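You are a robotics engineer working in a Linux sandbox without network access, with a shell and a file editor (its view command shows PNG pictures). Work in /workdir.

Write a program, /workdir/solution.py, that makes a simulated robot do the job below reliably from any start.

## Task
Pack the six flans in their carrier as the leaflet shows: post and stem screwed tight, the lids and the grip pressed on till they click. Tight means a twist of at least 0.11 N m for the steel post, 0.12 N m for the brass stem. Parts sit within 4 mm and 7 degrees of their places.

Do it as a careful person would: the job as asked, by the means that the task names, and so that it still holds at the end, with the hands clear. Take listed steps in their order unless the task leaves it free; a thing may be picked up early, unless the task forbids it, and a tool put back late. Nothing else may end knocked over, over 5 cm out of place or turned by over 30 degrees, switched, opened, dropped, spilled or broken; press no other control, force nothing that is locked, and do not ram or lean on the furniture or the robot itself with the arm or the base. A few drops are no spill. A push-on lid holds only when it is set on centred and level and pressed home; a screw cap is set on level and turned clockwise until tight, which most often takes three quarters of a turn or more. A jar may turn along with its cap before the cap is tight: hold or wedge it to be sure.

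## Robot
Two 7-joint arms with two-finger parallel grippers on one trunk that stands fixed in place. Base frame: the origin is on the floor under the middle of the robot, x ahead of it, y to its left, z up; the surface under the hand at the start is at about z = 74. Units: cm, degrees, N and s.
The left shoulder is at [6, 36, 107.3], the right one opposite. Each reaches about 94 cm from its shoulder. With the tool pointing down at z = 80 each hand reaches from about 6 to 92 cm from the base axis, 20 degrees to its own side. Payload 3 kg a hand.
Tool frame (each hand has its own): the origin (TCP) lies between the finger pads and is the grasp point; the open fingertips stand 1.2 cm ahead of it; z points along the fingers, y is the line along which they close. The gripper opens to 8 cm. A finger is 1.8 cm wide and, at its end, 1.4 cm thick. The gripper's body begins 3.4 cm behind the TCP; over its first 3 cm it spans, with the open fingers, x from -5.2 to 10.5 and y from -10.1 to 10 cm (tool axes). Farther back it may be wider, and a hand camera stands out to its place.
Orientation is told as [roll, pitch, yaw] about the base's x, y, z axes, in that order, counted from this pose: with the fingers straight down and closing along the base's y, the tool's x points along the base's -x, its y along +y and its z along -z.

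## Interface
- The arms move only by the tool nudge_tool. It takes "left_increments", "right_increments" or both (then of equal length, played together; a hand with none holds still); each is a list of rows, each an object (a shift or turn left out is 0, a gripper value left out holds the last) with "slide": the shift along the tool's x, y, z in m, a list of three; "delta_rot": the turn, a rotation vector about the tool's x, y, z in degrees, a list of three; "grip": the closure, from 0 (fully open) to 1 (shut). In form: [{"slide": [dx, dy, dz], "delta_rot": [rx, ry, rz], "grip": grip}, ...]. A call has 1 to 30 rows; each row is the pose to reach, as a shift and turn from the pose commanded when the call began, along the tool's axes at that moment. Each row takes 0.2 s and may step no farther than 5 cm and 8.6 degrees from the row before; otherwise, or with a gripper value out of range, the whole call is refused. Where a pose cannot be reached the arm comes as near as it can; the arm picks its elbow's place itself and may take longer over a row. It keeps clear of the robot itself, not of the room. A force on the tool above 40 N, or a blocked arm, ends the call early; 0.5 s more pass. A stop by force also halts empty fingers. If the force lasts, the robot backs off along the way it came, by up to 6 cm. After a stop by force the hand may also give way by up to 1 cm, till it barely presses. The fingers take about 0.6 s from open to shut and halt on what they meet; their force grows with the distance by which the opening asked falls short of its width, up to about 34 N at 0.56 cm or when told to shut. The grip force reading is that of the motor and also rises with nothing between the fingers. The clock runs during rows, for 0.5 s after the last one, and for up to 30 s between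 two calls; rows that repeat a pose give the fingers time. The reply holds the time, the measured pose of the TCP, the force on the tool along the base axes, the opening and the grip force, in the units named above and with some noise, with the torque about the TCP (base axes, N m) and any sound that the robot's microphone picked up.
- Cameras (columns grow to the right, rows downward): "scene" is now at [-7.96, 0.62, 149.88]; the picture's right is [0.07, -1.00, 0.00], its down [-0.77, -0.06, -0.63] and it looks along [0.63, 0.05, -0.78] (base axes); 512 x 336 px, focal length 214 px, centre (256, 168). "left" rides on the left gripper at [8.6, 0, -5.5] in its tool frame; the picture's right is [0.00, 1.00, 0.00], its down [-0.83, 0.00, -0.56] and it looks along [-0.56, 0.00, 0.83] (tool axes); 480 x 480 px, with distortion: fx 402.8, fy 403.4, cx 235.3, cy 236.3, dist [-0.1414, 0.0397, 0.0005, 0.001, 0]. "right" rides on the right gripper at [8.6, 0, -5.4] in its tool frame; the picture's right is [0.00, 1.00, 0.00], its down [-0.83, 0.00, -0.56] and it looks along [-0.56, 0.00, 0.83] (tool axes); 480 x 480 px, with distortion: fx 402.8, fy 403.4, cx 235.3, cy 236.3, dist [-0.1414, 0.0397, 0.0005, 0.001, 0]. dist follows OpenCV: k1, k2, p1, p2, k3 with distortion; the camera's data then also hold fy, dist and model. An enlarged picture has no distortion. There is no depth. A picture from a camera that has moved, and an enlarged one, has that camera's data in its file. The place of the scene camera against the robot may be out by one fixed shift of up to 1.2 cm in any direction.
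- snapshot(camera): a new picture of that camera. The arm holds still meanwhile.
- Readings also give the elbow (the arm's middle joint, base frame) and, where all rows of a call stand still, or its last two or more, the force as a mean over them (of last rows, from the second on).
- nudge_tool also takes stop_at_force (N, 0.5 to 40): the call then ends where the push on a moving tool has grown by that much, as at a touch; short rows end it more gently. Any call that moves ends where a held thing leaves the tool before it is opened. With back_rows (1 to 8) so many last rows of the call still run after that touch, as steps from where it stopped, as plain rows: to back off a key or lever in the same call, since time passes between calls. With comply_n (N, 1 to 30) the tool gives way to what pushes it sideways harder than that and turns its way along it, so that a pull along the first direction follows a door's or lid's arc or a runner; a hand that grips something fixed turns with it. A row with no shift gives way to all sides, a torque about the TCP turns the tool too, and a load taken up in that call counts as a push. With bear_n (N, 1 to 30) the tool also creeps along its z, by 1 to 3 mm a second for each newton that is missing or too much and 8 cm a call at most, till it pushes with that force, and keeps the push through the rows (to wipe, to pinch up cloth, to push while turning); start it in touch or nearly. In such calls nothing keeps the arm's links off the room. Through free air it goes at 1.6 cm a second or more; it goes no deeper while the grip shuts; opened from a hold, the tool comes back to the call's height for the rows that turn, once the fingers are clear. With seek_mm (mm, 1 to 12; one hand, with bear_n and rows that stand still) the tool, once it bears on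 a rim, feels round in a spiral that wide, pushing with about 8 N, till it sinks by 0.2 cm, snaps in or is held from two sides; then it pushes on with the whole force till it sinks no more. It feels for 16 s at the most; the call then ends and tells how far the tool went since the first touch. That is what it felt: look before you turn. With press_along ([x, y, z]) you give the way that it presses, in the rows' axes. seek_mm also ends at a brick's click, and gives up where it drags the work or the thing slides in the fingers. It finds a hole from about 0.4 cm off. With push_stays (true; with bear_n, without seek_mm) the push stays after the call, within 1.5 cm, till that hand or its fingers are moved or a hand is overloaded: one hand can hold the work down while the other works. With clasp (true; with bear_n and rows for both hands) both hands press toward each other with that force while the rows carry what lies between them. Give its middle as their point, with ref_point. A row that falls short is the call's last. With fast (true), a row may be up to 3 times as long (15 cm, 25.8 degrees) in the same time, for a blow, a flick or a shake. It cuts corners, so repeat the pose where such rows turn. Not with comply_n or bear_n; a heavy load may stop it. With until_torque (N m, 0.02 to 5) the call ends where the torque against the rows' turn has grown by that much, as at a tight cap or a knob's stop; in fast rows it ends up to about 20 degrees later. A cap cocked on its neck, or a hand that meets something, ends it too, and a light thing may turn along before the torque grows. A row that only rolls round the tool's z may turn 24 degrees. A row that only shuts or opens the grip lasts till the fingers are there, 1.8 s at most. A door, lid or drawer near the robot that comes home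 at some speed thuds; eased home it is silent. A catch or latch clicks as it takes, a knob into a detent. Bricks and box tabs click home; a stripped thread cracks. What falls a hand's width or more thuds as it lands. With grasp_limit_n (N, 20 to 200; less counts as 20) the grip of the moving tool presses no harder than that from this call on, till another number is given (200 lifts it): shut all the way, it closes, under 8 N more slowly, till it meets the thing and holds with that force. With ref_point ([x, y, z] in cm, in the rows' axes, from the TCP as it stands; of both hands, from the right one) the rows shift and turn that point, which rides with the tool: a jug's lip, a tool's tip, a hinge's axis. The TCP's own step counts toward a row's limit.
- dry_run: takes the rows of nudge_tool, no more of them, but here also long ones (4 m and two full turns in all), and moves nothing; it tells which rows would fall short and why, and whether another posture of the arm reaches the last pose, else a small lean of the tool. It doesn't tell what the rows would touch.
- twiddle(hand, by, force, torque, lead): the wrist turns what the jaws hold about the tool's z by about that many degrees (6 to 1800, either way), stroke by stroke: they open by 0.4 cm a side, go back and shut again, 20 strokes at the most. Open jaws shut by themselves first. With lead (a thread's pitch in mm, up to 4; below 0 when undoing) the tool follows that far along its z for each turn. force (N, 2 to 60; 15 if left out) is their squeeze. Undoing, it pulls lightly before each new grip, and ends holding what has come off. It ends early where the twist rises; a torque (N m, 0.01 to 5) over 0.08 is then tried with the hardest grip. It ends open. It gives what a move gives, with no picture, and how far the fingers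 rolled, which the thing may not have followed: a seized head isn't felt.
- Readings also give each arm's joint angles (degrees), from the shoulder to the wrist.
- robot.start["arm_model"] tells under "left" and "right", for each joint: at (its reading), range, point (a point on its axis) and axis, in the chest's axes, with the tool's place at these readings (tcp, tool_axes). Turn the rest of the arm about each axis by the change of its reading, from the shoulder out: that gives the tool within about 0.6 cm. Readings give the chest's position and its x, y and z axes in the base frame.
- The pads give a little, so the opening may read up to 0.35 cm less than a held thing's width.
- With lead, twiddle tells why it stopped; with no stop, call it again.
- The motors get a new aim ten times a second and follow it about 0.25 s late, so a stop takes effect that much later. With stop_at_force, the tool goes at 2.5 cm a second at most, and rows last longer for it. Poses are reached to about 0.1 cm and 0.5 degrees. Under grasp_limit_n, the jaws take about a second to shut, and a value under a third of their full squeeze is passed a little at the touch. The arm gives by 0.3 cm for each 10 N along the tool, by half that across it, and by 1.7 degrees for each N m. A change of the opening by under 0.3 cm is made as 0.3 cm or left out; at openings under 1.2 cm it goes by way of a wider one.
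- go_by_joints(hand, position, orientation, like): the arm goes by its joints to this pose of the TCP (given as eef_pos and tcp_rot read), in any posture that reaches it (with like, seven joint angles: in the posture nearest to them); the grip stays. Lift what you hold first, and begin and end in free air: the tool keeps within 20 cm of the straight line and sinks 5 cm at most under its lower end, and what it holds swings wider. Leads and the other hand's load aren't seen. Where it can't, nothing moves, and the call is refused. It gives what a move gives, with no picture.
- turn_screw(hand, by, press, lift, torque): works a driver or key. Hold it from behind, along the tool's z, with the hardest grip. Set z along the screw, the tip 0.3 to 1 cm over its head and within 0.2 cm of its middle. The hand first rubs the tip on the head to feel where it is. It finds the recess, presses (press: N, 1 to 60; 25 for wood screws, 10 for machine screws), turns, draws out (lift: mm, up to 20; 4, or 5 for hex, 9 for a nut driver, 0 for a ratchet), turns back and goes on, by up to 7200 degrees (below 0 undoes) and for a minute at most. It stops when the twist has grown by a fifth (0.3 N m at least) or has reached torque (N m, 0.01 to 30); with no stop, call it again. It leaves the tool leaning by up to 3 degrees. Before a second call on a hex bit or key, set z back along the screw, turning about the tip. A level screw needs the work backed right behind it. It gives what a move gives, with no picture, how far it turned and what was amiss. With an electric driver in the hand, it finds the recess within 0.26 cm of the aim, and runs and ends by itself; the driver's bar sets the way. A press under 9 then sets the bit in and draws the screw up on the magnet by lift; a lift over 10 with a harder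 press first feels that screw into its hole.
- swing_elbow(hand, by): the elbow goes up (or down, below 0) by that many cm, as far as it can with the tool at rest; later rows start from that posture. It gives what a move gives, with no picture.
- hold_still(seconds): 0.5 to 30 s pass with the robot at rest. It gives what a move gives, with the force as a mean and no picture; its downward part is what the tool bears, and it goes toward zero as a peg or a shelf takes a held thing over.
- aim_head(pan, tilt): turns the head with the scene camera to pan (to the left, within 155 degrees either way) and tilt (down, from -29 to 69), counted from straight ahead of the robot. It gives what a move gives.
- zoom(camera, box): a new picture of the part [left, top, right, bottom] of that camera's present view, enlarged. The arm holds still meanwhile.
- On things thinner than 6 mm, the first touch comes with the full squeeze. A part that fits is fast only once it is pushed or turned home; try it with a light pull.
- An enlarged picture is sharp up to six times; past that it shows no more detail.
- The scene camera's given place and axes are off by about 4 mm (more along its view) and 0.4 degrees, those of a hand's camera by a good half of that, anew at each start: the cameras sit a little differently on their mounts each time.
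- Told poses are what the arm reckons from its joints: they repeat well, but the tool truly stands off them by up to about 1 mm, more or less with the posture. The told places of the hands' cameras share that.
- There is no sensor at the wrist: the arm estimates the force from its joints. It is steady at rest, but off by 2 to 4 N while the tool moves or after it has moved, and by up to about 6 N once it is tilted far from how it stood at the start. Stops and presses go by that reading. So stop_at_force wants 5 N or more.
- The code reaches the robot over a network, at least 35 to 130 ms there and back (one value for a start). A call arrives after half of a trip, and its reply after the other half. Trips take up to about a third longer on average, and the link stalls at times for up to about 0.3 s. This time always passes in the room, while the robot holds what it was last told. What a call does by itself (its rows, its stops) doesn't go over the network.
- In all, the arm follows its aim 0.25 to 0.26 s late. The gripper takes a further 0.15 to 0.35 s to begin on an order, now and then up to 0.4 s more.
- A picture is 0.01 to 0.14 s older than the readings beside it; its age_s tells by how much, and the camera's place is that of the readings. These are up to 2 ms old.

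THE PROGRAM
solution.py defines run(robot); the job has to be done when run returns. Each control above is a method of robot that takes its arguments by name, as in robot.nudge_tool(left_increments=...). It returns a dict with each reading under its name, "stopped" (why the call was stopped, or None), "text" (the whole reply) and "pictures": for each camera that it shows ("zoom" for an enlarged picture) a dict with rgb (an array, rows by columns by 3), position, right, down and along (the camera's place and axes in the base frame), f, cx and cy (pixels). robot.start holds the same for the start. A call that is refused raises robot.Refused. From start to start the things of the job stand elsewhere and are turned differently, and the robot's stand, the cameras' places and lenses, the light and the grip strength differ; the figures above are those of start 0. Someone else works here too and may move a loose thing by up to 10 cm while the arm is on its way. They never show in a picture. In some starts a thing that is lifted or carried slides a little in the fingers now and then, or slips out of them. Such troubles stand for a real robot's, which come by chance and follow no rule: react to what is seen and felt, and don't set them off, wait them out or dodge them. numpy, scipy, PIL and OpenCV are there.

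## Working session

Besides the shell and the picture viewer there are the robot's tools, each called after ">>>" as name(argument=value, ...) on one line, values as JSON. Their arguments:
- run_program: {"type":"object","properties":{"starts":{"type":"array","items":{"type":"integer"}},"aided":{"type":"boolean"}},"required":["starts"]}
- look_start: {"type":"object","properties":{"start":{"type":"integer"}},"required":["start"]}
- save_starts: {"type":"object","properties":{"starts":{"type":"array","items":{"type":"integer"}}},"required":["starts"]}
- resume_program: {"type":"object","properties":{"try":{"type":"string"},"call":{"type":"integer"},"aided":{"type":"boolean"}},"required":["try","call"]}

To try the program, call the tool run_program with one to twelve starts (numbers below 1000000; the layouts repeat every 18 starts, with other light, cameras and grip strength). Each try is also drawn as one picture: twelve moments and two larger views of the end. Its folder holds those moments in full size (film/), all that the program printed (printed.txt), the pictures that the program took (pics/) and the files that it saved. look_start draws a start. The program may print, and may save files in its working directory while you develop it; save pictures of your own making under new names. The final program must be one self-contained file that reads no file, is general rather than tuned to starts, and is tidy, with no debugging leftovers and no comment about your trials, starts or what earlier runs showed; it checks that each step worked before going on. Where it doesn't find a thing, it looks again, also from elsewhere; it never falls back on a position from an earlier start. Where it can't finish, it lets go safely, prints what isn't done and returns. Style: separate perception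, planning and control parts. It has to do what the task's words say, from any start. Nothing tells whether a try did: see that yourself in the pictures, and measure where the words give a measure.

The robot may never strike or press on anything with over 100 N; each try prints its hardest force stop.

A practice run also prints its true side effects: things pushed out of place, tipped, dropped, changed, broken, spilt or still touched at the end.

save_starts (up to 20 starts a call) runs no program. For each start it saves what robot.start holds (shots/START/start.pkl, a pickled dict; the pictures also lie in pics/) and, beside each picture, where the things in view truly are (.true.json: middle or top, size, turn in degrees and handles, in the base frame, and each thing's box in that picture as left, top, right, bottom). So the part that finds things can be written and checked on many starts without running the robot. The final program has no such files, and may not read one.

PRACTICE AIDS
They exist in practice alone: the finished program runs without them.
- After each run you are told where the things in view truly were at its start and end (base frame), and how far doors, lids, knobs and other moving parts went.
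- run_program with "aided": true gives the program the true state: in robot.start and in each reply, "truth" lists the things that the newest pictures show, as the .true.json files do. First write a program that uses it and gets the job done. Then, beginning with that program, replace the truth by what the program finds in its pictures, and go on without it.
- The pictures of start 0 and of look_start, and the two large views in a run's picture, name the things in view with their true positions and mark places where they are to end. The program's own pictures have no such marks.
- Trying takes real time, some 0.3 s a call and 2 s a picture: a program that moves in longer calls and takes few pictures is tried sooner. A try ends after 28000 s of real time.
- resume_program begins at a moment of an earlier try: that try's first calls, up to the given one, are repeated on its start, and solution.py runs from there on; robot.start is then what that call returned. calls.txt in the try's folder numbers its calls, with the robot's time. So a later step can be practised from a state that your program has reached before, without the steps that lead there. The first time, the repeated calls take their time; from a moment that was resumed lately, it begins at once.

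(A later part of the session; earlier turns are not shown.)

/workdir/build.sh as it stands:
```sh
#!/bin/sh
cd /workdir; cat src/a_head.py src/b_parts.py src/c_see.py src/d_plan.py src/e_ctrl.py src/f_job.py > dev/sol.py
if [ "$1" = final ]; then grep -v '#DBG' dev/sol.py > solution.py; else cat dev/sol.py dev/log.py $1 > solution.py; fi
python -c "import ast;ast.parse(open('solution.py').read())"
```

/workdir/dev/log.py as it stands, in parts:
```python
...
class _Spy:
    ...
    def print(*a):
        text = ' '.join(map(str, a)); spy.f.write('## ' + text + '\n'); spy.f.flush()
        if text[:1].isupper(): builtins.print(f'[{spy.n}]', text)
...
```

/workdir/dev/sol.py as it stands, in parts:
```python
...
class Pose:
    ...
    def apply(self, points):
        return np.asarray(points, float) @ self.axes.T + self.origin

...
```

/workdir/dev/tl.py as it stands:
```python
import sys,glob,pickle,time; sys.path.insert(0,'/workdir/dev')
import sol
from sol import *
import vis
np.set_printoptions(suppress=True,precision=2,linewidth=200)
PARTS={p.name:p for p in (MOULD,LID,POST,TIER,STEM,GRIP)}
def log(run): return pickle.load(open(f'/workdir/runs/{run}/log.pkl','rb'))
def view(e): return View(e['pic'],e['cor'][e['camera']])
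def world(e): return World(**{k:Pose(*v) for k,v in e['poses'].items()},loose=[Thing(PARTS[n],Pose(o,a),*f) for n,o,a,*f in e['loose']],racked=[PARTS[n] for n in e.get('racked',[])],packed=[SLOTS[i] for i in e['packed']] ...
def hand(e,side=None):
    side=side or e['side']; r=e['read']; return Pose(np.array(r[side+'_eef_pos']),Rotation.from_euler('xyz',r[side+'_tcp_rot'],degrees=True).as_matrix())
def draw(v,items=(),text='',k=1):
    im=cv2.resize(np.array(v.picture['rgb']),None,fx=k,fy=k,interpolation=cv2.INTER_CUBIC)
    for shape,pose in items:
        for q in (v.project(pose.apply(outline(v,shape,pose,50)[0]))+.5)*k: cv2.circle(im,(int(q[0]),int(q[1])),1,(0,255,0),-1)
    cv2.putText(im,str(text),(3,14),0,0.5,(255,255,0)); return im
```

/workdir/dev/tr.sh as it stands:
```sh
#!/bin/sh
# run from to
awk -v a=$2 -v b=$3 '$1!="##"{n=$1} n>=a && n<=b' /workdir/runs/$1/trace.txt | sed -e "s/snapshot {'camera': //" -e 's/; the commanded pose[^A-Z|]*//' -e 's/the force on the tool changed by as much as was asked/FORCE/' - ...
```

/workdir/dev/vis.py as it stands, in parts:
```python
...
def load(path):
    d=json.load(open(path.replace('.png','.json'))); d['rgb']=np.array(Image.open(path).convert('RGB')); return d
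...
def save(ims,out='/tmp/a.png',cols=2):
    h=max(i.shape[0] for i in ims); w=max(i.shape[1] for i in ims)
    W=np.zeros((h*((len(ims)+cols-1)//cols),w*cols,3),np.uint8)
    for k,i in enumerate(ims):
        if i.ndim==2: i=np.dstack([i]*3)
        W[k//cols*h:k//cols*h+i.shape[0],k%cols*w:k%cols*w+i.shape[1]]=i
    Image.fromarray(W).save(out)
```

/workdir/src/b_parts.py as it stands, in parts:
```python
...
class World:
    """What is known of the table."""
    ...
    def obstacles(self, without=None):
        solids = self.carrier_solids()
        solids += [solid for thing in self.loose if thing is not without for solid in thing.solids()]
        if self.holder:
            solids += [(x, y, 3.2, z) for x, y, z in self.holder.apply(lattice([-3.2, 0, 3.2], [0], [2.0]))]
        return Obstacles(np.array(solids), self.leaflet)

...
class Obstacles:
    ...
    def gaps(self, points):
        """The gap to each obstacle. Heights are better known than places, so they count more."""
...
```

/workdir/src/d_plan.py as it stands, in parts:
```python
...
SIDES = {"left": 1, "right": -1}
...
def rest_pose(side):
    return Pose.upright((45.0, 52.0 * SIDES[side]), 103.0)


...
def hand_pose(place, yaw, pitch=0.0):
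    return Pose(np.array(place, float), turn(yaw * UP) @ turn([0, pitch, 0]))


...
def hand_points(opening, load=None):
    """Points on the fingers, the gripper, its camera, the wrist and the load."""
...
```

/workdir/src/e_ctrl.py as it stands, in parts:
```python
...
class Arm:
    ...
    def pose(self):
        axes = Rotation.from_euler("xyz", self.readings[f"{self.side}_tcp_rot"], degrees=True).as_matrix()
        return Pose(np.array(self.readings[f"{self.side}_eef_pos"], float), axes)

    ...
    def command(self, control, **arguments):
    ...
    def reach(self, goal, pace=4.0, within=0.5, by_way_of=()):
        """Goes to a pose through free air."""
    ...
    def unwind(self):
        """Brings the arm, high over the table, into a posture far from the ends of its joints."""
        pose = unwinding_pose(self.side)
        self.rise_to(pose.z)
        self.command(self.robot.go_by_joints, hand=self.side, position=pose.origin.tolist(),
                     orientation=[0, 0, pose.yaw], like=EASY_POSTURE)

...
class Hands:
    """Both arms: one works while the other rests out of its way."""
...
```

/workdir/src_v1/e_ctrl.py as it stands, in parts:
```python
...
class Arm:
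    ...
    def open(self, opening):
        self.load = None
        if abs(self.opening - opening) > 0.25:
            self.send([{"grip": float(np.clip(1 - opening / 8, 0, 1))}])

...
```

```bash
cd /workdir && dev/tr.sh 016_start23 204 214; echo ...; dev/tr.sh 016_start23 228 234; echo; dev/tr.sh 016_start21 350 357; ls runs/016_start23 runs/016_start23/film
```

```text
204 t342.4 n L 20 p[45.03,52.03,102.91] r[0.0,-0.3,0.0] F[2.0,-1.9,2.4] w7.98
205 t342.4 'scene'}
206 t342.4 zoom {'camera': 'scene','box': [25,152,279,271]}
207 t342.4 zoom {'camera': 'scene','box': [239,152,493,271]}
208 t342.4 zoom {'camera': 'scene','box': [87,103,272,178]}
209 t342.4 zoom {'camera': 'scene','box': [243,103,429,178]}
## Righting 116 right [ 71.8 -9. 76.3 73.9 -25. ] 68
210 t345.7 n R 1g p[44.96,-51.99,102.79] r[0.1,-0.1,0.0] F[2.4,0.3,1.0] w4.12
211 t350.5 n R 21 p[71.04,-11.86,82.66] r[-0.2,-25.0,74.0] F[2.7,-1.0,1.1] w4.12
212 t353.4 n {saf6.0} R 15 p[71.56,-10.09,78.77] r[-0.5,-24.9,74.0] F[1.5,-1.5,2.6] w4.12 | stopped in row 11: FORCE
## Setback: the fingers met something on their way to the steel post.
213 t354.4 n R 1g p[71.51,-10.14,78.79] r[-0.1,-25.2,73.8] F[2.6,-1.4,1.4] w5.31
214 t355.8 n R 4 p[71.52,-10.1,85.76] r[0.2,-25.2,73.7] F[2.2,0.7,-1.6] w5.31
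...
228 t390.6 zoom {'camera': 'scene','box': [239,152,493,271]}
229 t390.6 zoom {'camera': 'scene','box': [87,103,272,178]}
230 t390.6 zoom {'camera': 'scene','box': [243,103,429,178]}
## Righting 160 right [ 72. -9.2 76.2 73.4 -25. ] 64
231 t393.9 n R 1g p[45.06,-52.04,102.99] r[-0.1,0.1,-0.1] F[2.3,-1.8,0.5] w4.09
232 t398.7 n R 21 p[71.15,-12.04,82.51] r[0.0,-25.0,73.1] F[3.2,-0.4,0.2] w4.09
233 t401.4 n {saf6.0} R 14 p[71.73,-10.2,78.75] r[-0.3,-24.8,73.7] F[1.8,-1.8,1.5] w4.09 | stopped in row 11: FORCE
## Setback: the fingers met something on their way to the steel post.
234 t402.4 n R 1g p[71.74,-10.21,78.71] r[-0.6,-24.8,73.8] F[1.8,-2.5,2.5] w5.29

350 t769.9 'right'}
351 t773.7 n R 16 p[63.94,-33.2,100.02] r[0.1,0.1,178.2] F[-1.1,-0.8,-0.6] w8.0
352 t773.7 'right'}
## Fallen flan mould [ 65. -25.3 76.7] 79 0.89
## Righting 19 right [ 64.8 -24.1 76.9 99.9 30. ] 35
353 t785.9 n R 20 p[64.11,-20.68,82.88] r[0.1,30.2,100.1] F[-0.2,-1.3,1.4] w8.0
354 t786.7 n R 1 p[64.23,-20.58,83.03] r[0.0,29.6,100.1] F[-1.2,-1.1,0.6] w8.0
355 t789.9 n {saf6.0} R 15 p[65.02,-22.73,78.83] r[-0.9,29.5,99.7] F[-2.8,-2.0,0.7] w8.0 | the right forearm leant on something,up to 45 N | hardest press of base,trunk or arm so far: 45 N | stops so far: 1 | s
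## Setback: the fingers met something on their way to the flan mould.
356 t791.2 n R 4 p[65.01,-22.81,85.75] r[0.1,29.4,100.2] F[-0.7,-1.2,-1.6] w8.0 | the right forearm leant on something,up to 8 N | hardest press of base,trunk or arm so far: 45 N | stops so far: 1
357 t797.9 n R 30 p[62.63,-15.07,99.98] r[-0.3,-0.1,-72.6] F[0.0,-1.4,0.3] w8.0 | hardest press of base,trunk or arm so far: 45 N | stops so far: 1
runs/016_start23:
calls.txt
end.pkl
film
film.png
log.pkl
pics
printed.txt
solution.py
trace.txt

runs/016_start23/film:
00_0s.png
01_21s.png
02_50s.png
03_80s.png
04_108s.png
05_135s.png
06_170s.png
07_214s.png
08_274s.png
09_363s.png
10_438s.png
11_505s.png
```

```bash
cd /workdir && dev/tr.sh 016_start28 388 460 170
```

```text
388 t798.0 n L 3 p[51.99,47.55,78.71] r[0.1,-0.2,-30.2] F[-1.8,0.0,-1.1] w1.48 HELD lid [-0.11 -0. -1.11] tilt0
389 t798.0 'left'}
390 t800.8 n L 9 p[43.9,34.71,91.54] r[0.2,-0.1,-31.0] F[0.7,1.3,-0.6] w2.48 | heard: thud MOVED white flan lid by>=11.1 to [45.3,37.8,75.2] yaw-13.0 tilt1
391 t802.4 hold_still {'seconds': 1}
## DROP 12 lid [44. 35. 92.] r 26 -> ([45.3,37.7,75.1],0)
## Setback: dropped.
392 t803.6 n L 1g p[43.91,34.72,91.52] r[0.1,0.0,-31.0] F[0.6,1.1,-0.4] w3.66
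393 t805.1 n L 4 p[43.91,34.7,98.52] r[0.0,-0.1,-31.0] F[0.8,1.3,0.9] w3.66
394 t806.9 n L 1g p[43.92,34.75,98.55] r[-0.3,-0.2,-31.0] F[0.7,3.0,1.6] w7.99
395 t812.3 n L 24 p[51.92,35.06,99.96] r[-0.2,0.0,-177.3] F[-0.4,-0.2,0.2] w7.99
396 t812.3 'left'}
397 t816.3 n L 16 p[44.14,42.69,99.99] r[-0.1,-0.1,-91.9] F[0.4,-0.7,0.5] w7.99
398 t816.3 'left'}
399 t820.3 n L 16 p[35.95,34.95,100.0] r[0.0,0.2,-1.9] F[0.6,1.4,-0.4] w7.99
400 t820.3 'left'}
401 t823.9 n L 14 p[40.87,27.28,100.03] r[-0.2,-0.2,67.9] F[0.6,0.2,1.2] w7.99
402 t823.9 'left'}
## Fallen lid [45.3 37.6 74.4] 178 0.93
403 t835.5 n L 14 p[44.92,52.05,102.95] r[0.1,0.0,0.1] F[1.6,-0.3,-0.2] w7.99
404 t835.5 'scene'}
405 t835.5 zoom {'camera': 'scene','box': [0,148,279,282]}
406 t835.5 zoom {'camera': 'scene','box': [234,148,512,282]}
407 t835.5 zoom {'camera': 'scene','box': [63,94,273,178]}
408 t835.5 zoom {'camera': 'scene','box': [239,94,449,178]}
## Righting 86 left [ 45.6 37.8 76. -153.4 -25. ] 68
409 t843.8 n L 30 p[48.3,38.98,82.34] r[0.1,-25.3,-153.5] F[1.2,-1.5,-0.4] w7.99
410 t844.6 n L 1 p[48.31,39.2,82.36] r[0.1,-25.1,-153.4] F[-0.2,-0.5,1.0] w7.99
411 t848.3 n {saf6.0} L 15 p[45.61,37.8,75.87] r[0.0,-24.8,-153.4] F[2.3,0.2,-0.6] w7.99
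412 t850.0 n {lim200.0} L 1g p[45.62,37.8,75.88] r[0.0,-24.8,-153.4] F[2.6,0.1,-0.4] w5.77 HELD lid [ 0.26 0.04 -0.87] tilt0
413 t851.3 n L 3 p[45.57,37.8,78.49] r[0.0,-24.8,-153.3] F[1.4,1.8,-0.8] w5.77 HELD lid [ 0.21 0.06 -0.86] tilt0
414 t856.9 n L 23 p[46.29,37.67,80.57] r[-1.0,68.0,-50.8] F[1.5,1.2,2.1] w5.77 HELD lid [ 0.23 0.04 -0.95] tilt93
415 t859.1 n {saf5.0} L 13 p[46.82,37.8,79.17] r[2.1,67.2,-47.6] F[3.1,1.1,1.7] w5.77 | the left forearm leant on something,up to 45 N | hardest press of base,trunk or ar
416 t860.3 n L 1g p[46.8,37.81,79.17] r[2.1,67.2,-47.6] F[2.7,1.2,1.6] w7.99 | the left forearm leant on something,up to 8 N | hardest press of base,trunk or arm so far: 
417 t861.5 n L 3 p[49.84,33.47,79.88] r[0.1,68.1,-49.8] F[2.1,0.9,1.8] w7.99 | the left forearm leant on something,up to 26 N | hardest press of base,trunk or arm so far:
418 t865.8 n L 18 p[43.98,8.92,99.3] r[-0.2,0.3,-49.9] F[1.2,0.0,1.5] w7.99 | the left forearm leant on something,up to 13 N | hardest press of base,trunk or arm so far: 
419 t865.8 'left'}
420 t867.6 n L 1g p[43.99,8.93,99.29] r[-0.2,0.4,-49.9] F[1.1,0.1,1.4] w4.0 | hardest press of base,trunk or arm so far: 45 N | stops so far: 1
421 t871.5 n L 16 p[46.77,37.99,83.18] r[0.0,-0.4,-40.1] F[0.2,1.9,0.7] w4.0 | hardest press of base,trunk or arm so far: 45 N | stops so far: 1
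422 t871.5 'left'}
## Setback: the lid isn't where it was.
423 t872.9 n L 1g p[46.77,37.96,83.18] r[0.0,-0.4,-40.1] F[0.6,2.4,-0.3] w5.18 | hardest press of base,trunk or arm so far: 45 N | stops so far: 1
424 t874.3 n L 4 p[46.72,37.99,90.13] r[0.0,-0.4,-40.1] F[1.1,1.0,0.3] w5.18 | hardest press of base,trunk or arm so far: 45 N | stops so far: 1
425 t875.6 n L 1g p[46.7,38.0,90.18] r[0.0,-0.4,-40.1] F[1.1,0.0,0.2] w7.99 | hardest press of base,trunk or arm so far: 45 N | stops so far: 1
426 t881.0 n L 24 p[54.69,39.07,100.0] r[-0.1,-0.2,-172.2] F[0.6,0.6,-0.2] w7.99 | hardest press of base,trunk or arm so far: 45 N | stops so far: 1
427 t881.0 'left'}
428 t885.0 n L 16 p[46.31,45.94,99.96] r[0.1,0.0,-87.2] F[1.0,0.0,-0.2] w7.99 | hardest press of base,trunk or arm so far: 45 N | stops so far: 1
429 t885.0 'left'}
430 t889.0 n L 16 p[38.77,37.57,99.93] r[-0.2,-0.1,3.0] F[-0.1,0.6,1.0] w7.99 | hardest press of base,trunk or arm so far: 45 N | stops so far: 1
431 t889.0 'left'}
432 t892.6 n L 14 p[44.36,30.34,100.04] r[0.1,-0.2,72.9] F[1.2,-0.6,0.1] w7.99 | hardest press of base,trunk or arm so far: 45 N | stops so far: 1
433 t892.6 'left'}
## Fallen lid [49.2 35.4 75.4] 147 0.99
434 t905.8 n L 14 p[45.04,52.01,102.96] r[-0.2,0.2,-0.2] F[-0.1,0.1,1.2] w7.99 | hardest press of base,trunk or arm so far: 45 N | stops so far: 1
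435 t905.8 'scene'}
436 t905.8 zoom {'camera': 'scene','box': [0,148,279,282]}
437 t905.8 zoom {'camera': 'scene','box': [234,148,512,282]}
438 t905.8 zoom {'camera': 'scene','box': [63,94,273,178]}
439 t905.8 zoom {'camera': 'scene','box': [239,94,449,178]}
## Righting 44 left [ 49.1 35.3 76.4 -107.8 -30. ] 63
440 t912.7 n L 24 p[50.22,38.63,82.49] r[0.3,-29.9,-108.1] F[-0.4,0.0,0.0] w7.99 | hardest press of base,trunk or arm so far: 45 N | stops so far: 1
441 t916.4 n {saf6.0} L 15 p[49.11,35.3,76.43] r[-0.2,-29.9,-107.8] F[-0.6,-1.9,0.9] w7.99 | hardest press of base,trunk or arm so far: 45 N | stops so far: 1
442 t918.1 n {lim200.0} L 1g p[49.11,35.3,76.43] r[-0.2,-30.0,-107.8] F[-0.4,-2.1,1.0] w5.88 | hardest press of base,trunk or arm so far: 45 N | stops so far: 1 HELD lid 
443 t919.4 n L 3 p[49.12,35.27,78.91] r[-0.3,-30.0,-107.8] F[1.1,-1.6,0.0] w5.88 | hardest press of base,trunk or arm so far: 45 N | stops so far: 1 HELD lid [-0.55 0.07 
444 t924.0 n L 19 p[50.11,35.95,80.21] r[1.2,62.9,-48.6] F[1.6,-0.2,0.9] w5.88 | the left forearm leant on something,up to 24 N | hardest press of base,trunk or arm so fa
445 t924.9 n L 1 p[50.13,35.94,80.12] r[-0.8,62.9,-50.8] F[0.8,-0.6,1.0] w5.88 | the left forearm leant on something,up to 25 N | hardest press of base,trunk or arm so fa
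446 t926.0 n {saf5.0} L 13 p[50.34,35.89,80.03] r[0.5,62.6,-49.4] F[1.9,0.6,1.3] w5.88 | the left forearm leant on something,up to 46 N | hardest press of base,trunk or a
447 t927.2 n L 1g p[50.26,35.94,80.01] r[0.6,62.6,-49.3] F[1.3,0.2,2.0] w7.96 | the left forearm leant on something,up to 10 N | hardest press of base,trunk or arm so far
448 t928.5 n L 3 p[53.35,31.98,79.56] r[-0.2,63.0,-50.1] F[1.7,-0.3,1.0] w7.96 | the left forearm leant on something,up to 9 N | hardest press of base,trunk or arm so far
449 t932.5 n L 17 p[44.05,8.92,99.42] r[0.0,0.1,-50.0] F[3.3,2.0,0.5] w7.96 | hardest press of base,trunk or arm so far: 45 N | stops so far: 2
450 t932.5 'left'}
451 t934.5 n L 5 p[44.02,8.96,103.38] r[0.0,0.1,-50.0] F[1.7,-0.4,1.3] w7.96 | hardest press of base,trunk or arm so far: 45 N | stops so far: 2
452 t934.5 'left'}
453 t936.7 n L 6 p[44.01,8.98,107.34] r[0.0,0.1,-50.0] F[0.5,1.2,0.1] w7.96 | hardest press of base,trunk or arm so far: 45 N | stops so far: 2
454 t936.7 'left'}
455 t938.8 n L 6 p[43.98,8.99,111.43] r[0.0,0.1,-50.0] F[1.3,1.7,-1.2] w7.96 | hardest press of base,trunk or arm so far: 45 N | stops so far: 2
456 t938.8 'left'}
## Setback: the carrier isn't in view.
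457 t943.2 n L 17 p[44.88,51.98,102.85] r[-0.2,-0.2,0.1] F[1.5,0.7,1.6] w7.96 | hardest press of base,trunk or arm so far: 45 N | stops so far: 2
458 t943.2 'scene'}
459 t943.2 zoom {'camera': 'scene','box': [0,148,279,282]}
460 t943.2 zoom {'camera': 'scene','box': [234,148,512,282]}
```

```bash
cd /workdir && sed -n '353,357p' runs/016_start21/calls.txt | cut -c1-400; grep -n "leant" runs/01[1-6]*/trace.txt | awk -F: '{print $1}' | uniq -c; sed -n '/^355 /p' runs/016_start21/trace.txt; python - <<'E'
import pickle,numpy as np
np.set_printoptions(suppress=True,precision=2,linewidth=200)
s=pickle.load(open('/workdir/shots/0/start.pkl','rb'))
m=s['arm_model']['right']
print(m.keys() if isinstance(m,dict) else type(m))
print(m)
E
```

```text
353 785.9 s nudge_tool
354 786.7 s nudge_tool
355 789.9 s nudge_tool
356 791.2 s nudge_tool
357 797.9 s nudge_tool
      2 runs/016_start21/trace.txt
      9 runs/016_start28/trace.txt
355 t789.9 n {'stop_at_force': 6.0} R 15 p[65.02, -22.73, 78.83] r[-0.9, 29.5, 99.7] F[-2.8, -2.0, 0.7] w8.0 | the right forearm leant on something, up to 45 N | hardest press of base, trunk or arm so far: 45 N | stops so far: 1 | stopped in row 14 (right hand): the arm was blocked (forearm on something outside); the commanded pose is now the measured one
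dict_keys(['at', 'range', 'point', 'axis', 'slides', 'tcp', 'tool_axes'])
{'at': [14.22, -0.92, 3.95, 132.21, 0.08, 48.67, 18.15], 'range': [[-164.0, 164.0], [-99.0, 99.0], [-164.0, 164.0], [6.0, 174.0], [-164.0, 164.0], [-33.0, 179.0], [-209.0, 119.0]], 'point': [[6.0, -36.0, 0.0], [6.0, -36.0, 0.0], [5.51, -36.12, 31.6], [13.35, -33.55, 31.73], [45.94, -22.88, 12.59], [45.94, -22.88, 12.59], [54.31, -20.14, 1.89]], 'axis': [[0.0, 0.0, 1.0], [-0.2457, 0.9693, 0.0], [-0.0156, -0.0039, 0.9999], [-0.3119, 0.9501, -0.0011], [0.7141, 0.2336, -0.6599], [-0.311, 0.9504, -0.0001], [0.0006, 0.0001, -1.0]], 'slides': [False, False, False, False, False, False, False], 'tcp': [54.31, -20.14, -8.11], 'tool_axes': [[-1.0, 0.0006, -0.0006], [0.0006, 1.0, 0.0001], [0.0006, 0.0001, -1.0]]}
```

View /workdir/runs/016_start23/film/09_363s.png

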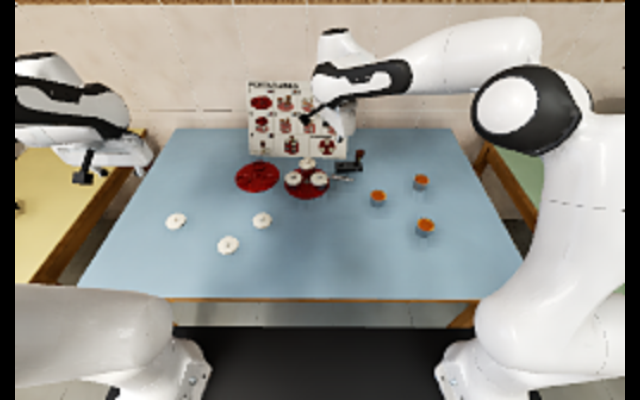

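```bash
cd /workdir && ./build.sh && python - <<'E'
exec(open('dev/tl.py').read())
L=log('016_start23'); e=[x for x in L if x['n']==209][0]; w=world(e)
for t in e['truth']: print(t['name'],t['centre'],t['tilt'])
print(w.base.origin,[(t.part.name,t.pose.origin) for t in w.loose])
P=hand_pose([71.56,-10.09,78.77],74,-25)
ob=w.obstacles(); pts=hand_points(4.1)
for P in (P,hand_pose([71.8,-9,76.3],74,-25)):
    g=ob.gaps(P.apply(pts))
    for c,x in zip(list(ob.cylinders)+['leaf','table'],g):
        if x<3: print(c,round(x,2))
    print()
print(world(log('016_start21')[-1]).base.origin)
E
```

```text
flan carrier base [69.7, 6.2, 75.4] 0
upper flan tier [74.0, 26.5, 75.2] 0
filled flan mould [66.9, 1.3, 77.5] 0
filled flan mould [75.5, 6.0, 77.5] 0
filled flan mould [59.6, -19.8, 76.3] 0
filled flan mould [67.1, 11.1, 77.5] 0
filled flan mould [46.7, -33.5, 76.3] 0
filled flan mould [67.9, -37.3, 76.3] 0
steel post [71.9, -8.3, 74.8] 90
brass stem [79.2, -13.9, 78.1] 0
wooden grip [86.8, -16.2, 75.6] 0
white flan lid [51.2, 21.1, 75.1] 0
white flan lid [67.1, 11.1, 80.4] 0
white flan lid [41.1, 30.7, 75.1] 0
white flan lid [50.9, 51.2, 75.1] 0
white flan lid [75.5, 6.0, 80.4] 0
[69.72  6.01 74.  ] [('brass stem', array([ 79.18, -13.95,  74.5 ])), ('steel post', array([73.45, -3.26, 76.12]))]
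[ 79.18 -13.95   0.95  80.7 ] 1.34
[ 79.18 -13.95   0.4   81.8 ] 0.13
[72.32 -7.15  0.95 76.59] 2.72
[71.95 -8.45  0.95 76.44] 2.16
[71.57 -9.75  0.95 76.28] 2.56

[ 79.18 -13.95   0.95  80.7 ] 0.25
[ 79.18 -13.95   0.4   81.8 ] 0.8
[73.07 -4.56  0.95 76.91] 2.93
[72.7  -5.85  0.95 76.75] 1.88
[72.32 -7.15  0.95 76.59] 1.18
[71.95 -8.45  0.95 76.44] 1.09
[71.57 -9.75  0.95 76.28] 1.14
[72.88 -5.22  0.4  76.28] 2.91
[72.31 -7.19  0.4  76.04] 1.72
[71.74 -9.16  0.4  75.8 ] 1.64
[ 71.18 -11.12   0.4   75.57] 2.39
[78.66 -7.57  3.2  76.  ] 0.17
[ 78.92 -10.76   3.2   76.  ] 0.69
[ 79.18 -13.95   3.2   76.  ] 2.04
table 2.08

[54.67 -5.   74.  ]
```

```bash
cd /workdir && cat runs/016_start21/printed.txt | head -50; grep -n "^## " runs/016_start21/trace.txt | grep -E " no " | wc -l; python - <<'E'
exec(open('dev/tl.py').read())
L=log('016_start21')
Z=[e for e in L if 'survey' in e['stack'] and e['name']=='snapshot']
print([e['n'] for e in Z])
for e in Z:
    nx=[x for x in L if x['n']>e['n']+4][0]
    print(e['n'],[(n,o[:2].round(0).tolist()) for n,o,a,f in nx['loose']])
e=Z[1]; ims=[draw(view(x)) for x in L if e['n']<=x['n']<=e['n']+4]
print([i.shape for i in ims])
for t in e['truth']: print(t['name'],t['centre'],t['tilt'])
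vis.save([cv2.resize(i,(600,int(600*i.shape[0]/i.shape[1]))) for i in ims],2) if False else None
import inspect; print(inspect.getsource(vis.save))
E
```

```text
[43] DROP 0 flan mould [65. -5. 82.] r 11 -> ([68.6, -4.4, 76.3], 0)
[43] Setback: dropped.
[53] Fallen flan mould [68.6 -4.4 76.3] 3 0.89
[95] Fallen flan mould [ 78.1 -47.3  76.4] 4 0.79
[178] DROP 4 lid [ 39.  34. 101.] r 42 -> ([41.2, 37.1, 75.1], 0)
[178] Setback: dropped.
[189] Fallen lid [41.2 37.1 75.1] 2 0.9
[308] DROP 9 flan mould [60. -5. 91.] r 6 -> ([52.0, -10.3, 84.8], 4)
[308] Setback: dropped.
[352] Fallen flan mould [ 65.  -25.3  76.7] 79 0.89
[352] Righting 19 right [ 64.8 -24.1  76.9  99.9  30. ] 35
[355] Setback: the fingers met something on their way to the flan mould.
[365] Fallen flan mould [ 65.  -25.7  76.5] 86 0.76
[397] Fallen lid [ 89.1 -33.5  76.5] 144 0.72
[397] Righting 32 right [ 64.8 -24.   77.4  96.5  25. ] 35
[406] Righting 154 right [ 88.5 -33.7  77.9  23.6 -15. ] 35
[419] Setback: the flan mould isn't where it was.
[451] Fallen flan mould [ 65.  -34.9  76.4] 10 0.82
[451] Fallen flan mould [ 70.4 -46.5  76.3] 1 0.62
[451] Righting 2 right [ 65.2 -35.   77.6  -7.3   5. ] 5
[546] DROP 13 lid [41. -9. 92.] r 14 -> ([39.9, -8.7, 75.1], 0)
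[546] Setback: dropped.
[558] Fallen lid [39.9 -8.6 75.2] 2 0.89
[587] Skew 8.5
[633] Seek wooden grip 0.12
[640] The six flans are packed.
packed 16 cpu 209
12
[29, 56, 191, 322, 367, 430, 561]
29 [('upper tier', [70.0, 17.0]), ('flan mould', [57.0, -29.0]), ('flan mould', [41.0, -26.0]), ('flan mould', [70.0, -4.0]), ('flan mould', [78.0, -47.0]), ('flan mould', [89.0, -33.0]), ('flan mould', [68.0, -21.0]), ('lid', [42.0, 13.0]), ('lid', [51.0, -43.0]), ('lid', [48.0, 23.0]), ('lid', [42.0, 37.0]), ('lid', [79.0, 38.0]), ('lid', [64.0, 33.0]), ('wooden grip', [74.0, -12.0]), ('steel post', [77.0, -20.0]), ('brass stem', [77.0, -27.0])]
56 [('steel post', [77.0, -20.0]), ('brass stem', [77.0, -27.0]), ('upper tier', [70.0, 17.0]), ('flan mould', [57.0, -29.0]), ('flan mould', [41.0, -26.0]), ('flan mould', [69.0, -4.0]), ('flan mould', [89.0, -33.0]), ('flan mould', [68.0, -21.0]), ('lid', [42.0, 13.0]), ('lid', [48.0, 23.0]), ('lid', [42.0, 37.0]), ('lid', [79.0, 38.0]), ('lid', [64.0, 33.0]), ('lid', [51.0, -43.0]), ('wooden grip', [74.0, -12.0])]
191 [('steel post', [77.0, -20.0]), ('brass stem', [77.0, -27.0]), ('upper tier', [70.0, 17.0]), ('flan mould', [57.0, -29.0]), ('flan mould', [78.0, -47.0]), ('flan mould', [89.0, -33.0]), ('lid', [42.0, 13.0]), ('lid', [41.0, 37.0]), ('lid', [48.0, 23.0]), ('lid', [79.0, 38.0]), ('lid', [64.0, 33.0]), ('wooden grip', [74.0, -12.0])]
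322 [('brass stem', [77.0, -27.0]), ('wooden grip', [74.0, -12.0]), ('flan mould', [89.0, -33.0]), ('lid', [42.0, 13.0]), ('lid', [48.0, 23.0]), ('lid', [67.0, -26.0])]
367 [('brass stem', [77.0, -27.0]), ('wooden grip', [74.0, -12.0]), ('flan mould', [65.0, -28.0]), ('lid', [42.0, 13.0]), ('lid', [48.0, 23.0])]
430 [('brass stem', [77.0, -27.0]), ('wooden grip', [74.0, -12.0]), ('lid', [42.0, 13.0]), ('lid', [48.0, 23.0]), ('lid', [64.0, 33.0])]
561 [('brass stem', [77.0, -27.0]), ('wooden grip', [74.0, -12.0]), ('lid', [40.0, -9.0])]
[(336, 512, 3), (336, 512, 3), (336, 512, 3), (336, 512, 3), (336, 512, 3)]
flan carrier base [54.6, -5.1, 75.4] 0
upper flan tier [69.7, 16.5, 75.2] 0
filled flan mould [68.6, -4.4, 76.3] 0
filled flan mould [40.5, -25.9, 76.3] 0
filled flan mould [68.4, -20.6, 76.3] 0
filled flan mould [78.1, -47.4, 76.3] 0
filled flan mould [89.0, -33.4, 76.3] 0
filled flan mould [57.0, -29.7, 76.3] 0
steel post [77.0, -20.3, 79.6] 0
brass stem [76.9, -26.7, 78.1] 0
wooden grip [74.3, -12.0, 75.6] 0
white flan lid [41.5, 13.2, 75.1] 0
white flan lid [48.0, 23.3, 75.1] 0
white flan lid [63.4, 32.8, 75.1] 0
white flan lid [41.6, 36.9, 75.1] 0
white flan lid [78.8, 37.4, 75.1] 0
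def save(ims,out='/tmp/a.png',cols=2):
    h=max(i.shape[0] for i in ims); w=max(i.shape[1] for i in ims)
    W=np.zeros((h*((len(ims)+cols-1)//cols),w*cols,3),np.uint8)
    for k,i in enumerate(ims):
        if i.ndim==2: i=np.dstack([i]*3)
        W[k//cols*h:k//cols*h+i.shape[0],k%cols*w:k%cols*w+i.shape[1]]=i
    Image.fromarray(W).save(out)
```

```bash
cd /workdir && python - <<'E'
exec(open('dev/tl.py').read())
L=log('016_start21')
Z=[e for e in L if 'survey' in e['stack'] and e['name']=='snapshot']
vis.save([draw(view(e),text=e['n']) for e in Z[:6]],cols=3)
for e in Z: print(e['n'],e['read']['left_joint angles'],e['read']['right_joint angles'],e['read']['left_elbow'],e['read']['right_elbow'])
E
```

```text
29 [-73.2, -28.8, 49.0, 144.2, 25.0, 58.0, -41.9] [-144.6, 32.7, 125.3, 143.7, -30.4, 60.6, 1.3] [8.88, 24.11, 137.61] [-0.79, -49.1, 136.49]
56 [-73.0, -28.7, 48.9, 144.2, 24.8, 58.0, -41.7] [-85.7, -37.8, 59.6, 143.1, 36.1, 63.4, -50.4] [8.9, 24.18, 137.6] [11.92, -19.51, 134.8]
191 [-75.2, -29.8, 50.7, 144.2, 26.7, 58.5, -43.2] [-72.4, -28.3, 48.1, 144.2, 24.6, 58.0, -41.6] [9.3, 23.49, 137.31] [8.8, -24.48, 137.7]
322 [-88.3, -40.1, 61.5, 142.9, 38.9, 64.9, -52.6] [-144.1, 32.8, 124.8, 143.5, -30.9, 60.9, 2.0] [12.7, 18.51, 134.0] [-0.68, -49.2, 136.4]
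367 [-87.9, -39.6, 61.2, 143.0, 38.4, 64.6, -52.2] [-94.0, -48.3, 64.9, 142.0, 45.7, 70.7, -57.7] [12.6, 18.69, 134.2] [14.9, -15.3, 130.9]
430 [-87.3, -39.0, 60.8, 143.0, 37.8, 64.2, -51.8] [-92.8, -46.0, 64.0, 142.0, 43.6, 69.8, -56.2] [12.41, 18.91, 134.42] [14.39, -16.21, 131.9]
561 [-130.6, 49.3, 115.2, 142.4, -46.6, 71.3, 14.1] [-95.4, -49.9, 65.7, 141.6, 46.8, 72.0, -58.7] [-2.41, 57.29, 130.61] [15.59, -14.8, 130.3]
```

View /tmp/a.png

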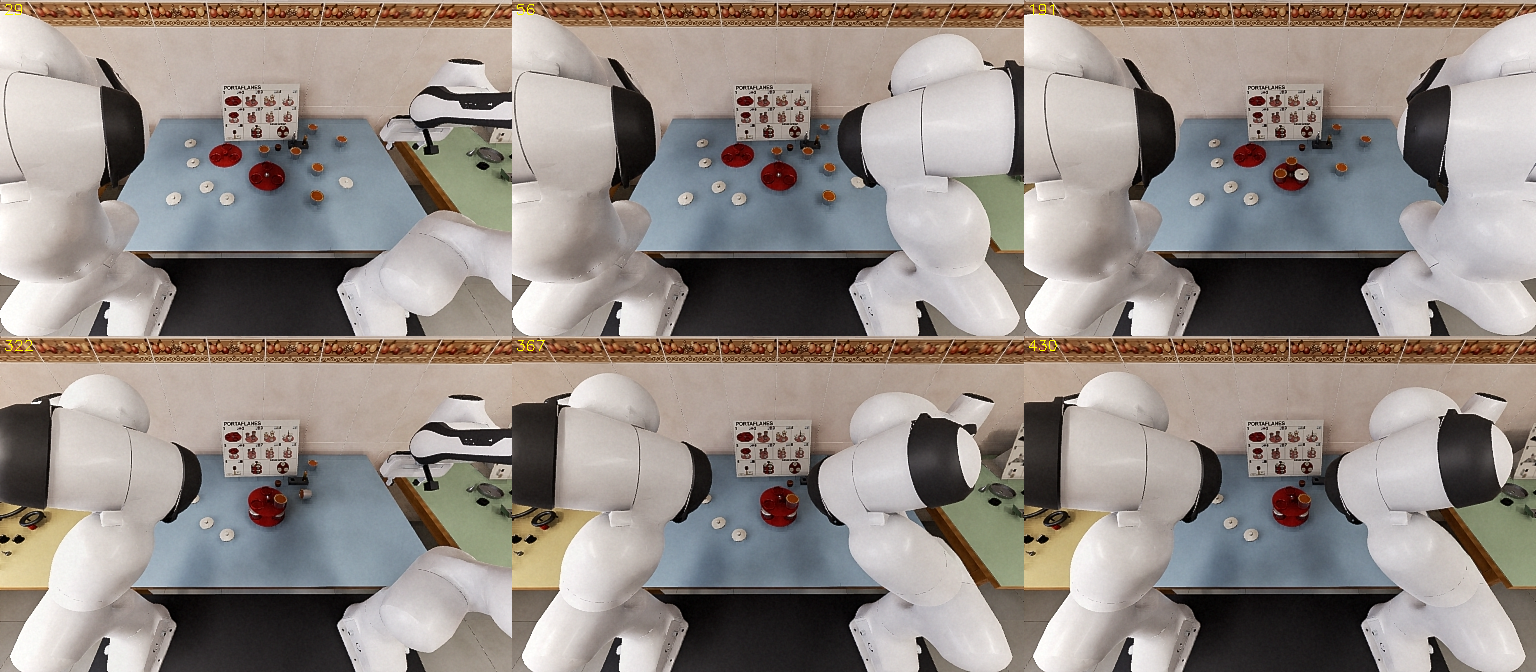

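```bash
cd /workdir && cat > dev/e8.py <<'E'

def run(robot):
    import builtins
    hands = Hands(robot, World())
    def show(tag, arm, r=None):
        g = arm.readings
        builtins.print(tag, g['time'], g[f'{arm.side}_joint angles'], g[f'{arm.side}_elbow'], g[f'{arm.side}_eef_pos'], g[f'{arm.side}_tcp_rot'], r and r['stopped'], r and [l[:150] for l in r['text'].split('\n') if not l.startswith(('time','left_','right_','chest','head'))])
    for side, arm in hands.arms.items():
        show('before', arm)
        if side == 'left':
            for k in range(2):
                r = arm.command(robot.swing_elbow, hand=side, by=15); show('swing', arm, r)
        try:
            p = rest_pose(side)
            r = arm.command(robot.go_by_joints, hand=side, position=p.origin.tolist(), orientation=[0, 0, 0], like=[22 * SIDES[side], -10, 0, 144, 0, 46, 0]); show('joints', arm, r)
        except Mishap as m: builtins.print(m)
        try:
            arm.unwind(); show('unwind', arm)
        except Mishap as m: builtins.print(m)
        arm.reach(rest_pose(side)); show('rest', arm)
    robot.snapshot(camera='scene')
E
./build.sh dev/e8.py
```

```text
(no output)
```

>>> resume_program(try="016_start21", call=55, aided=true)

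```text
start 21: the program ran to its end; ended at 126 s after 11 calls; force stops 0; side effects: none; picture: runs/017_start21/film.png
truly, at the start (base frame, cm): flan carrier base middle [54.6, -5.1, 75.4], turned -94.0 degrees; upper flan tier middle [69.7, 16.5, 75.2], turned -90.0 degrees; filled flan mould middle [69.9, -4.1, 76.3], turned 39.0 degrees; filled flan mould middle [40.5, -25.9, 76.3], turned -144.0 degrees; filled flan mould middle [68.4, -20.6, 76.3], turned -164.0 degrees; filled flan mould middle [78.1, -47.4, 76.3], turned 72.0 degrees; filled flan mould middle [89.0, -33.4, 76.3], turned -25.0 degrees; filled flan mould middle [57.0, -29.7, 76.3], turned -120.0 degrees; steel post middle [77.0, -20.3, 79.6], turned -91.0 degrees; brass stem middle [76.9, -26.7, 78.1], turned -91.0 degrees; wooden grip middle [74.3, -12.0, 75.6], turned 173.0 degrees; white flan lid middle [41.5, 13.2, 75.1], turned -51.0 degrees; white flan lid middle [48.0, 23.3, 75.1], turned -161.0 degrees; white flan lid middle [63.4, 32.8, 75.1], turned -149.0 degrees; white flan lid middle [41.6, 36.9, 75.1], turned -124.0 degrees; white flan lid middle [78.8, 37.4, 75.1], turned -148.0 degrees
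truly, at the end (base frame, cm): flan carrier base middle [54.6, -5.1, 75.4], turned -94.0 degrees; upper flan tier middle [69.7, 16.5, 75.2], turned -90.0 degrees; filled flan mould middle [68.6, -4.4, 76.3], turned 35.0 degrees; filled flan mould middle [40.5, -25.9, 76.3], turned -144.0 degrees; filled flan mould middle [68.4, -20.6, 76.3], turned -164.0 degrees; filled flan mould middle [78.1, -47.4, 76.3], turned 72.0 degrees; filled flan mould middle [89.0, -33.4, 76.3], turned -25.0 degrees; filled flan mould middle [57.0, -29.7, 76.3], turned -120.0 degrees; steel post middle [77.0, -20.3, 79.6], turned -91.0 degrees; brass stem middle [76.9, -26.7, 78.1], turned -91.0 degrees; wooden grip middle [74.3, -12.0, 75.6], turned 173.0 degrees; white flan lid middle [41.5, 13.2, 75.1], turned -51.0 degrees; white flan lid middle [48.0, 23.3, 75.1], turned -161.0 degrees; white flan lid middle [63.4, 32.8, 75.1], turned -149.0 degrees; white flan lid middle [41.6, 36.9, 75.1], turned -124.0 degrees; white flan lid middle [78.8, 37.4, 75.1], turned -148.0 degrees
before 105.8 [-73.0, -28.7, 48.9, 144.2, 24.8, 58.0, -41.7] [8.91, 24.19, 137.59] [45.06, 51.95, 103.06] [0.4, 0.0, -0.1] None None
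swing 107.0 [-55.4, -22.4, 32.4, 145.0, 14.0, 54.9, -33.2] [6.48, 28.9, 139.19] [45.04, 51.97, 103.05] [0.4, 0.0, -0.1] None ['left hand out of reach, approached as far as the arm can: row 1']
swing 108.2 [-38.4, -19.7, 15.9, 145.3, 6.1, 53.7, -27.0] [4.9, 32.29, 139.68] [45.05, 51.96, 103.03] [0.4, 0.1, -0.1] None ['left hand out of reach, approached as far as the arm can: row 1']
joints 110.0 [0.4, -20.4, -22.1, 145.2, -9.4, 54.1, -15.0] [2.19, 39.11, 139.61] [45.04, 51.99, 103.03] [0.1, -0.1, -0.1] None []
unwind 113.8 [14.1, 4.7, 1.9, 108.3, -0.4, 66.9, -44.7] [16.41, 33.1, 138.11] [62.0, 20.11, 110.06] [0.2, 0.1, -60.8] None None
rest 117.1 [-11.0, -19.0, -10.9, 145.3, -4.2, 53.5, -19.2] [3.1, 37.01, 139.8] [45.1, 51.88, 102.86] [-0.2, 0.0, -0.3] None None
before 117.1 [-85.6, -37.7, 59.4, 143.1, 36.0, 63.4, -50.3] [11.9, -19.5, 134.9] [45.05, -51.98, 103.03] [-0.1, -0.1, 0.0] None None
joints 120.0 [-8.2, -19.5, -13.8, 145.4, -5.5, 53.6, -18.0] [2.81, -37.51, 139.79] [45.01, -51.97, 102.98] [0.1, -0.1, 0.1] None []
unwind 123.0 [12.5, 5.0, 3.8, 108.0, -0.8, 67.1, -44.7] [16.58, -33.09, 138.11] [62.05, -19.85, 109.93] [-0.2, 0.4, 61.3] None None
rest 125.6 [-9.5, -19.5, -12.9, 145.7, -4.5, 53.7, -18.7] [2.78, -37.29, 139.81] [44.69, -52.04, 102.75] [0.7, 0.0, -0.4] None None
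```

```bash
cd /workdir && cat runs/016_start26/printed.txt; n=$(grep "Again" runs/016_start26/printed.txt | sed 's/\[\([0-9]*\)\].*/\1/'); dev/tr.sh 016_start26 $((n-16)) $((n+10)) 330
```

```text
[159] Seek steel post 0.5
[168] Again steel post 0.74
[286] DROP 12 lid [68.  1. 91.] r 6 -> ([67.8, 1.3, 88.3], 7)
[286] Setback: dropped.
[297] Fallen lid [67.8  1.3 88.3] 6 0.99
[303] Righting 3 right [67.9  1.4 89.4 39.7 -0. ] 6
[388] DROP 15 wooden grip [41. -7. 89.] r 32 -> ([41.4, -7.2, 75.6], 0)
[388] Setback: dropped.
[399] Fallen wooden grip [41.4 -7.2 75.7] 1 0.99
[422] Seek wooden grip -0.01
[426] The six flans are packed.
packed 16 cpu 37
152 t244.5 n R 3 p[62.14,-18.18,83.92] r[0.1,0.0,98.5] F[2.1,1.1,-3.0] w1.6 HELD post [-0.03 -0.06 -1.82] tilt1
153 t244.5 'right'}
154 t248.0 n R 13 p[70.37,6.22,84.74] r[0.0,0.2,120.9] F[0.5,0.8,-0.2] w1.6 HELD post [-0.03 -0.02 -1.84] tilt1
155 t248.0 'right'}
## hover 0.69 0.2
156 t249.0 n R 1 p[70.3,6.16,84.37] r[0.1,0.2,121.1] F[1.4,1.0,0.4] w1.6 HELD post [-0.04 0.03 -1.87] tilt1
157 t249.8 n R 1 p[70.2,6.27,84.42] r[-0.2,-0.3,120.6] F[1.4,0.8,-0.8] w1.6 HELD post [ 0.02 -0.01 -1.82] tilt1
158 t251.6 n {saf5.0} R 10 p[70.23,6.28,83.52] r[0.0,-0.2,120.6] F[1.7,0.2,-1.1] w1.6 | stopped in row 6: FORCEHELD post [-0.11 -0.02 -1.82] tilt1
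## steel post gap 0.93
159 t256.6 n {'bear_n': 9,'seek_mm': 4} R 6 p[70.2,6.02,83.09] r[-0.4,-0.5,120.8] F[0.5,1.1,0.0] w1.63 | the right tool went since the first touch: [-0.07,-0.11,0.0] | stopped in row 6: it sank and bears again,or is held from two sidesHELD post [-0.03 0.02 -1.79] tilt0
## Seek steel post 0.5
160 t318.1 twiddle {'by': 1800,'force': 20,'torque': 0.22,'lead': 1.25} R p[70.26,5.99,82.66] r[0.3,-0.1,-69.7] F[2.7,1.4,-0.4] w2.62 | fingers rolled: 1090.0 | strokes: 7
161 t352.8 twiddle {'by': 1800,'force': 20,'torque': 0.22,'lead': 1.25} R p[70.25,6.02,82.53] r[0.0,-0.3,-2.7] F[1.6,0.1,-0.6] w2.65 | fingers rolled: 312.0 | strokes: 4 | stopped: the twist at the wrist rose to the torque asked for
162 t354.1 n R 1g p[70.25,6.02,82.53] r[0.0,-0.3,-2.7] F[1.5,0.1,-0.5] w2.96
163 t355.4 n R 3 p[70.2,5.99,88.23] r[0.0,-0.3,-2.7] F[2.1,1.5,-1.0] w2.96
164 t356.6 n R 1g p[70.21,6.0,88.27] r[0.0,-0.3,-2.7] F[2.9,1.1,-1.3] w0.0
165 t358.0 n {saf5.0} R 10 p[70.24,6.11,87.84] r[0.0,-0.3,-2.7] F[0.9,-1.0,1.3] w0.0 | stopped in row 4: FORCE
## steel post proud 0.74
166 t358.8 n R 1 p[70.19,6.09,89.12] r[0.0,-0.3,-2.7] F[2.7,3.4,-1.4] w0.0
167 t360.5 n R 5 p[70.3,6.25,91.01] r[0.0,0.1,-2.7] F[2.2,-0.6,-1.0] w0.0
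168 t360.5 'right'}
## Again steel post 0.74
169 t362.1 n R 1g p[70.3,6.25,91.02] r[0.0,0.1,-2.7] F[2.1,-0.6,-0.9] w3.6
170 t363.9 n R 5 p[70.32,6.02,88.27] r[0.1,-0.3,-2.7] F[2.8,1.1,-0.9] w3.6
171 t366.9 n {saf6.0} R 12 p[70.34,6.15,82.65] r[0.1,-0.4,-2.7] F[2.8,-0.1,1.7] w3.6
172 t368.1 n {lim200.0} R 1g p[70.34,6.03,82.65] r[-0.1,-0.3,-2.6] F[1.8,-2.2,2.2] w1.63 HELD post [-0.15 0.07 -1.85] tilt0
173 t379.0 twiddle {'by': 1800,'force': 20,'torque': 0.22,'lead': 1.25} R p[70.31,6.02,82.65] r[0.0,-0.4,-5.9] F[2.3,2.2,-0.1] w2.69 | fingers rolled: 2.0 | strokes: 2 | stopped: the twist at the wrist rose to the torque asked for
174 t380.2 n R 3 p[70.3,6.0,88.27] r[0.0,-0.3,-5.9] F[2.3,1.4,-1.0] w2.69
175 t381.5 n R 1g p[70.34,6.01,88.33] r[0.0,-0.4,-5.9] F[2.5,0.8,-0.4] w0.0
176 t383.7 n {saf5.0} R 10 p[70.37,6.11,87.13] r[0.0,-0.4,-5.9] F[0.9,0.4,2.8] w0.0 | stopped in row 8: FORCE
## steel post proud 0.03
177 t384.6 n R 1 p[70.32,6.09,89.05] r[0.0,-0.3,-5.9] F[2.0,1.5,-0.3] w0.0
178 t386.2 n R 5 p[70.34,6.07,91.0] r[0.0,0.1,-5.9] F[2.2,1.5,1.3] w0.0
```

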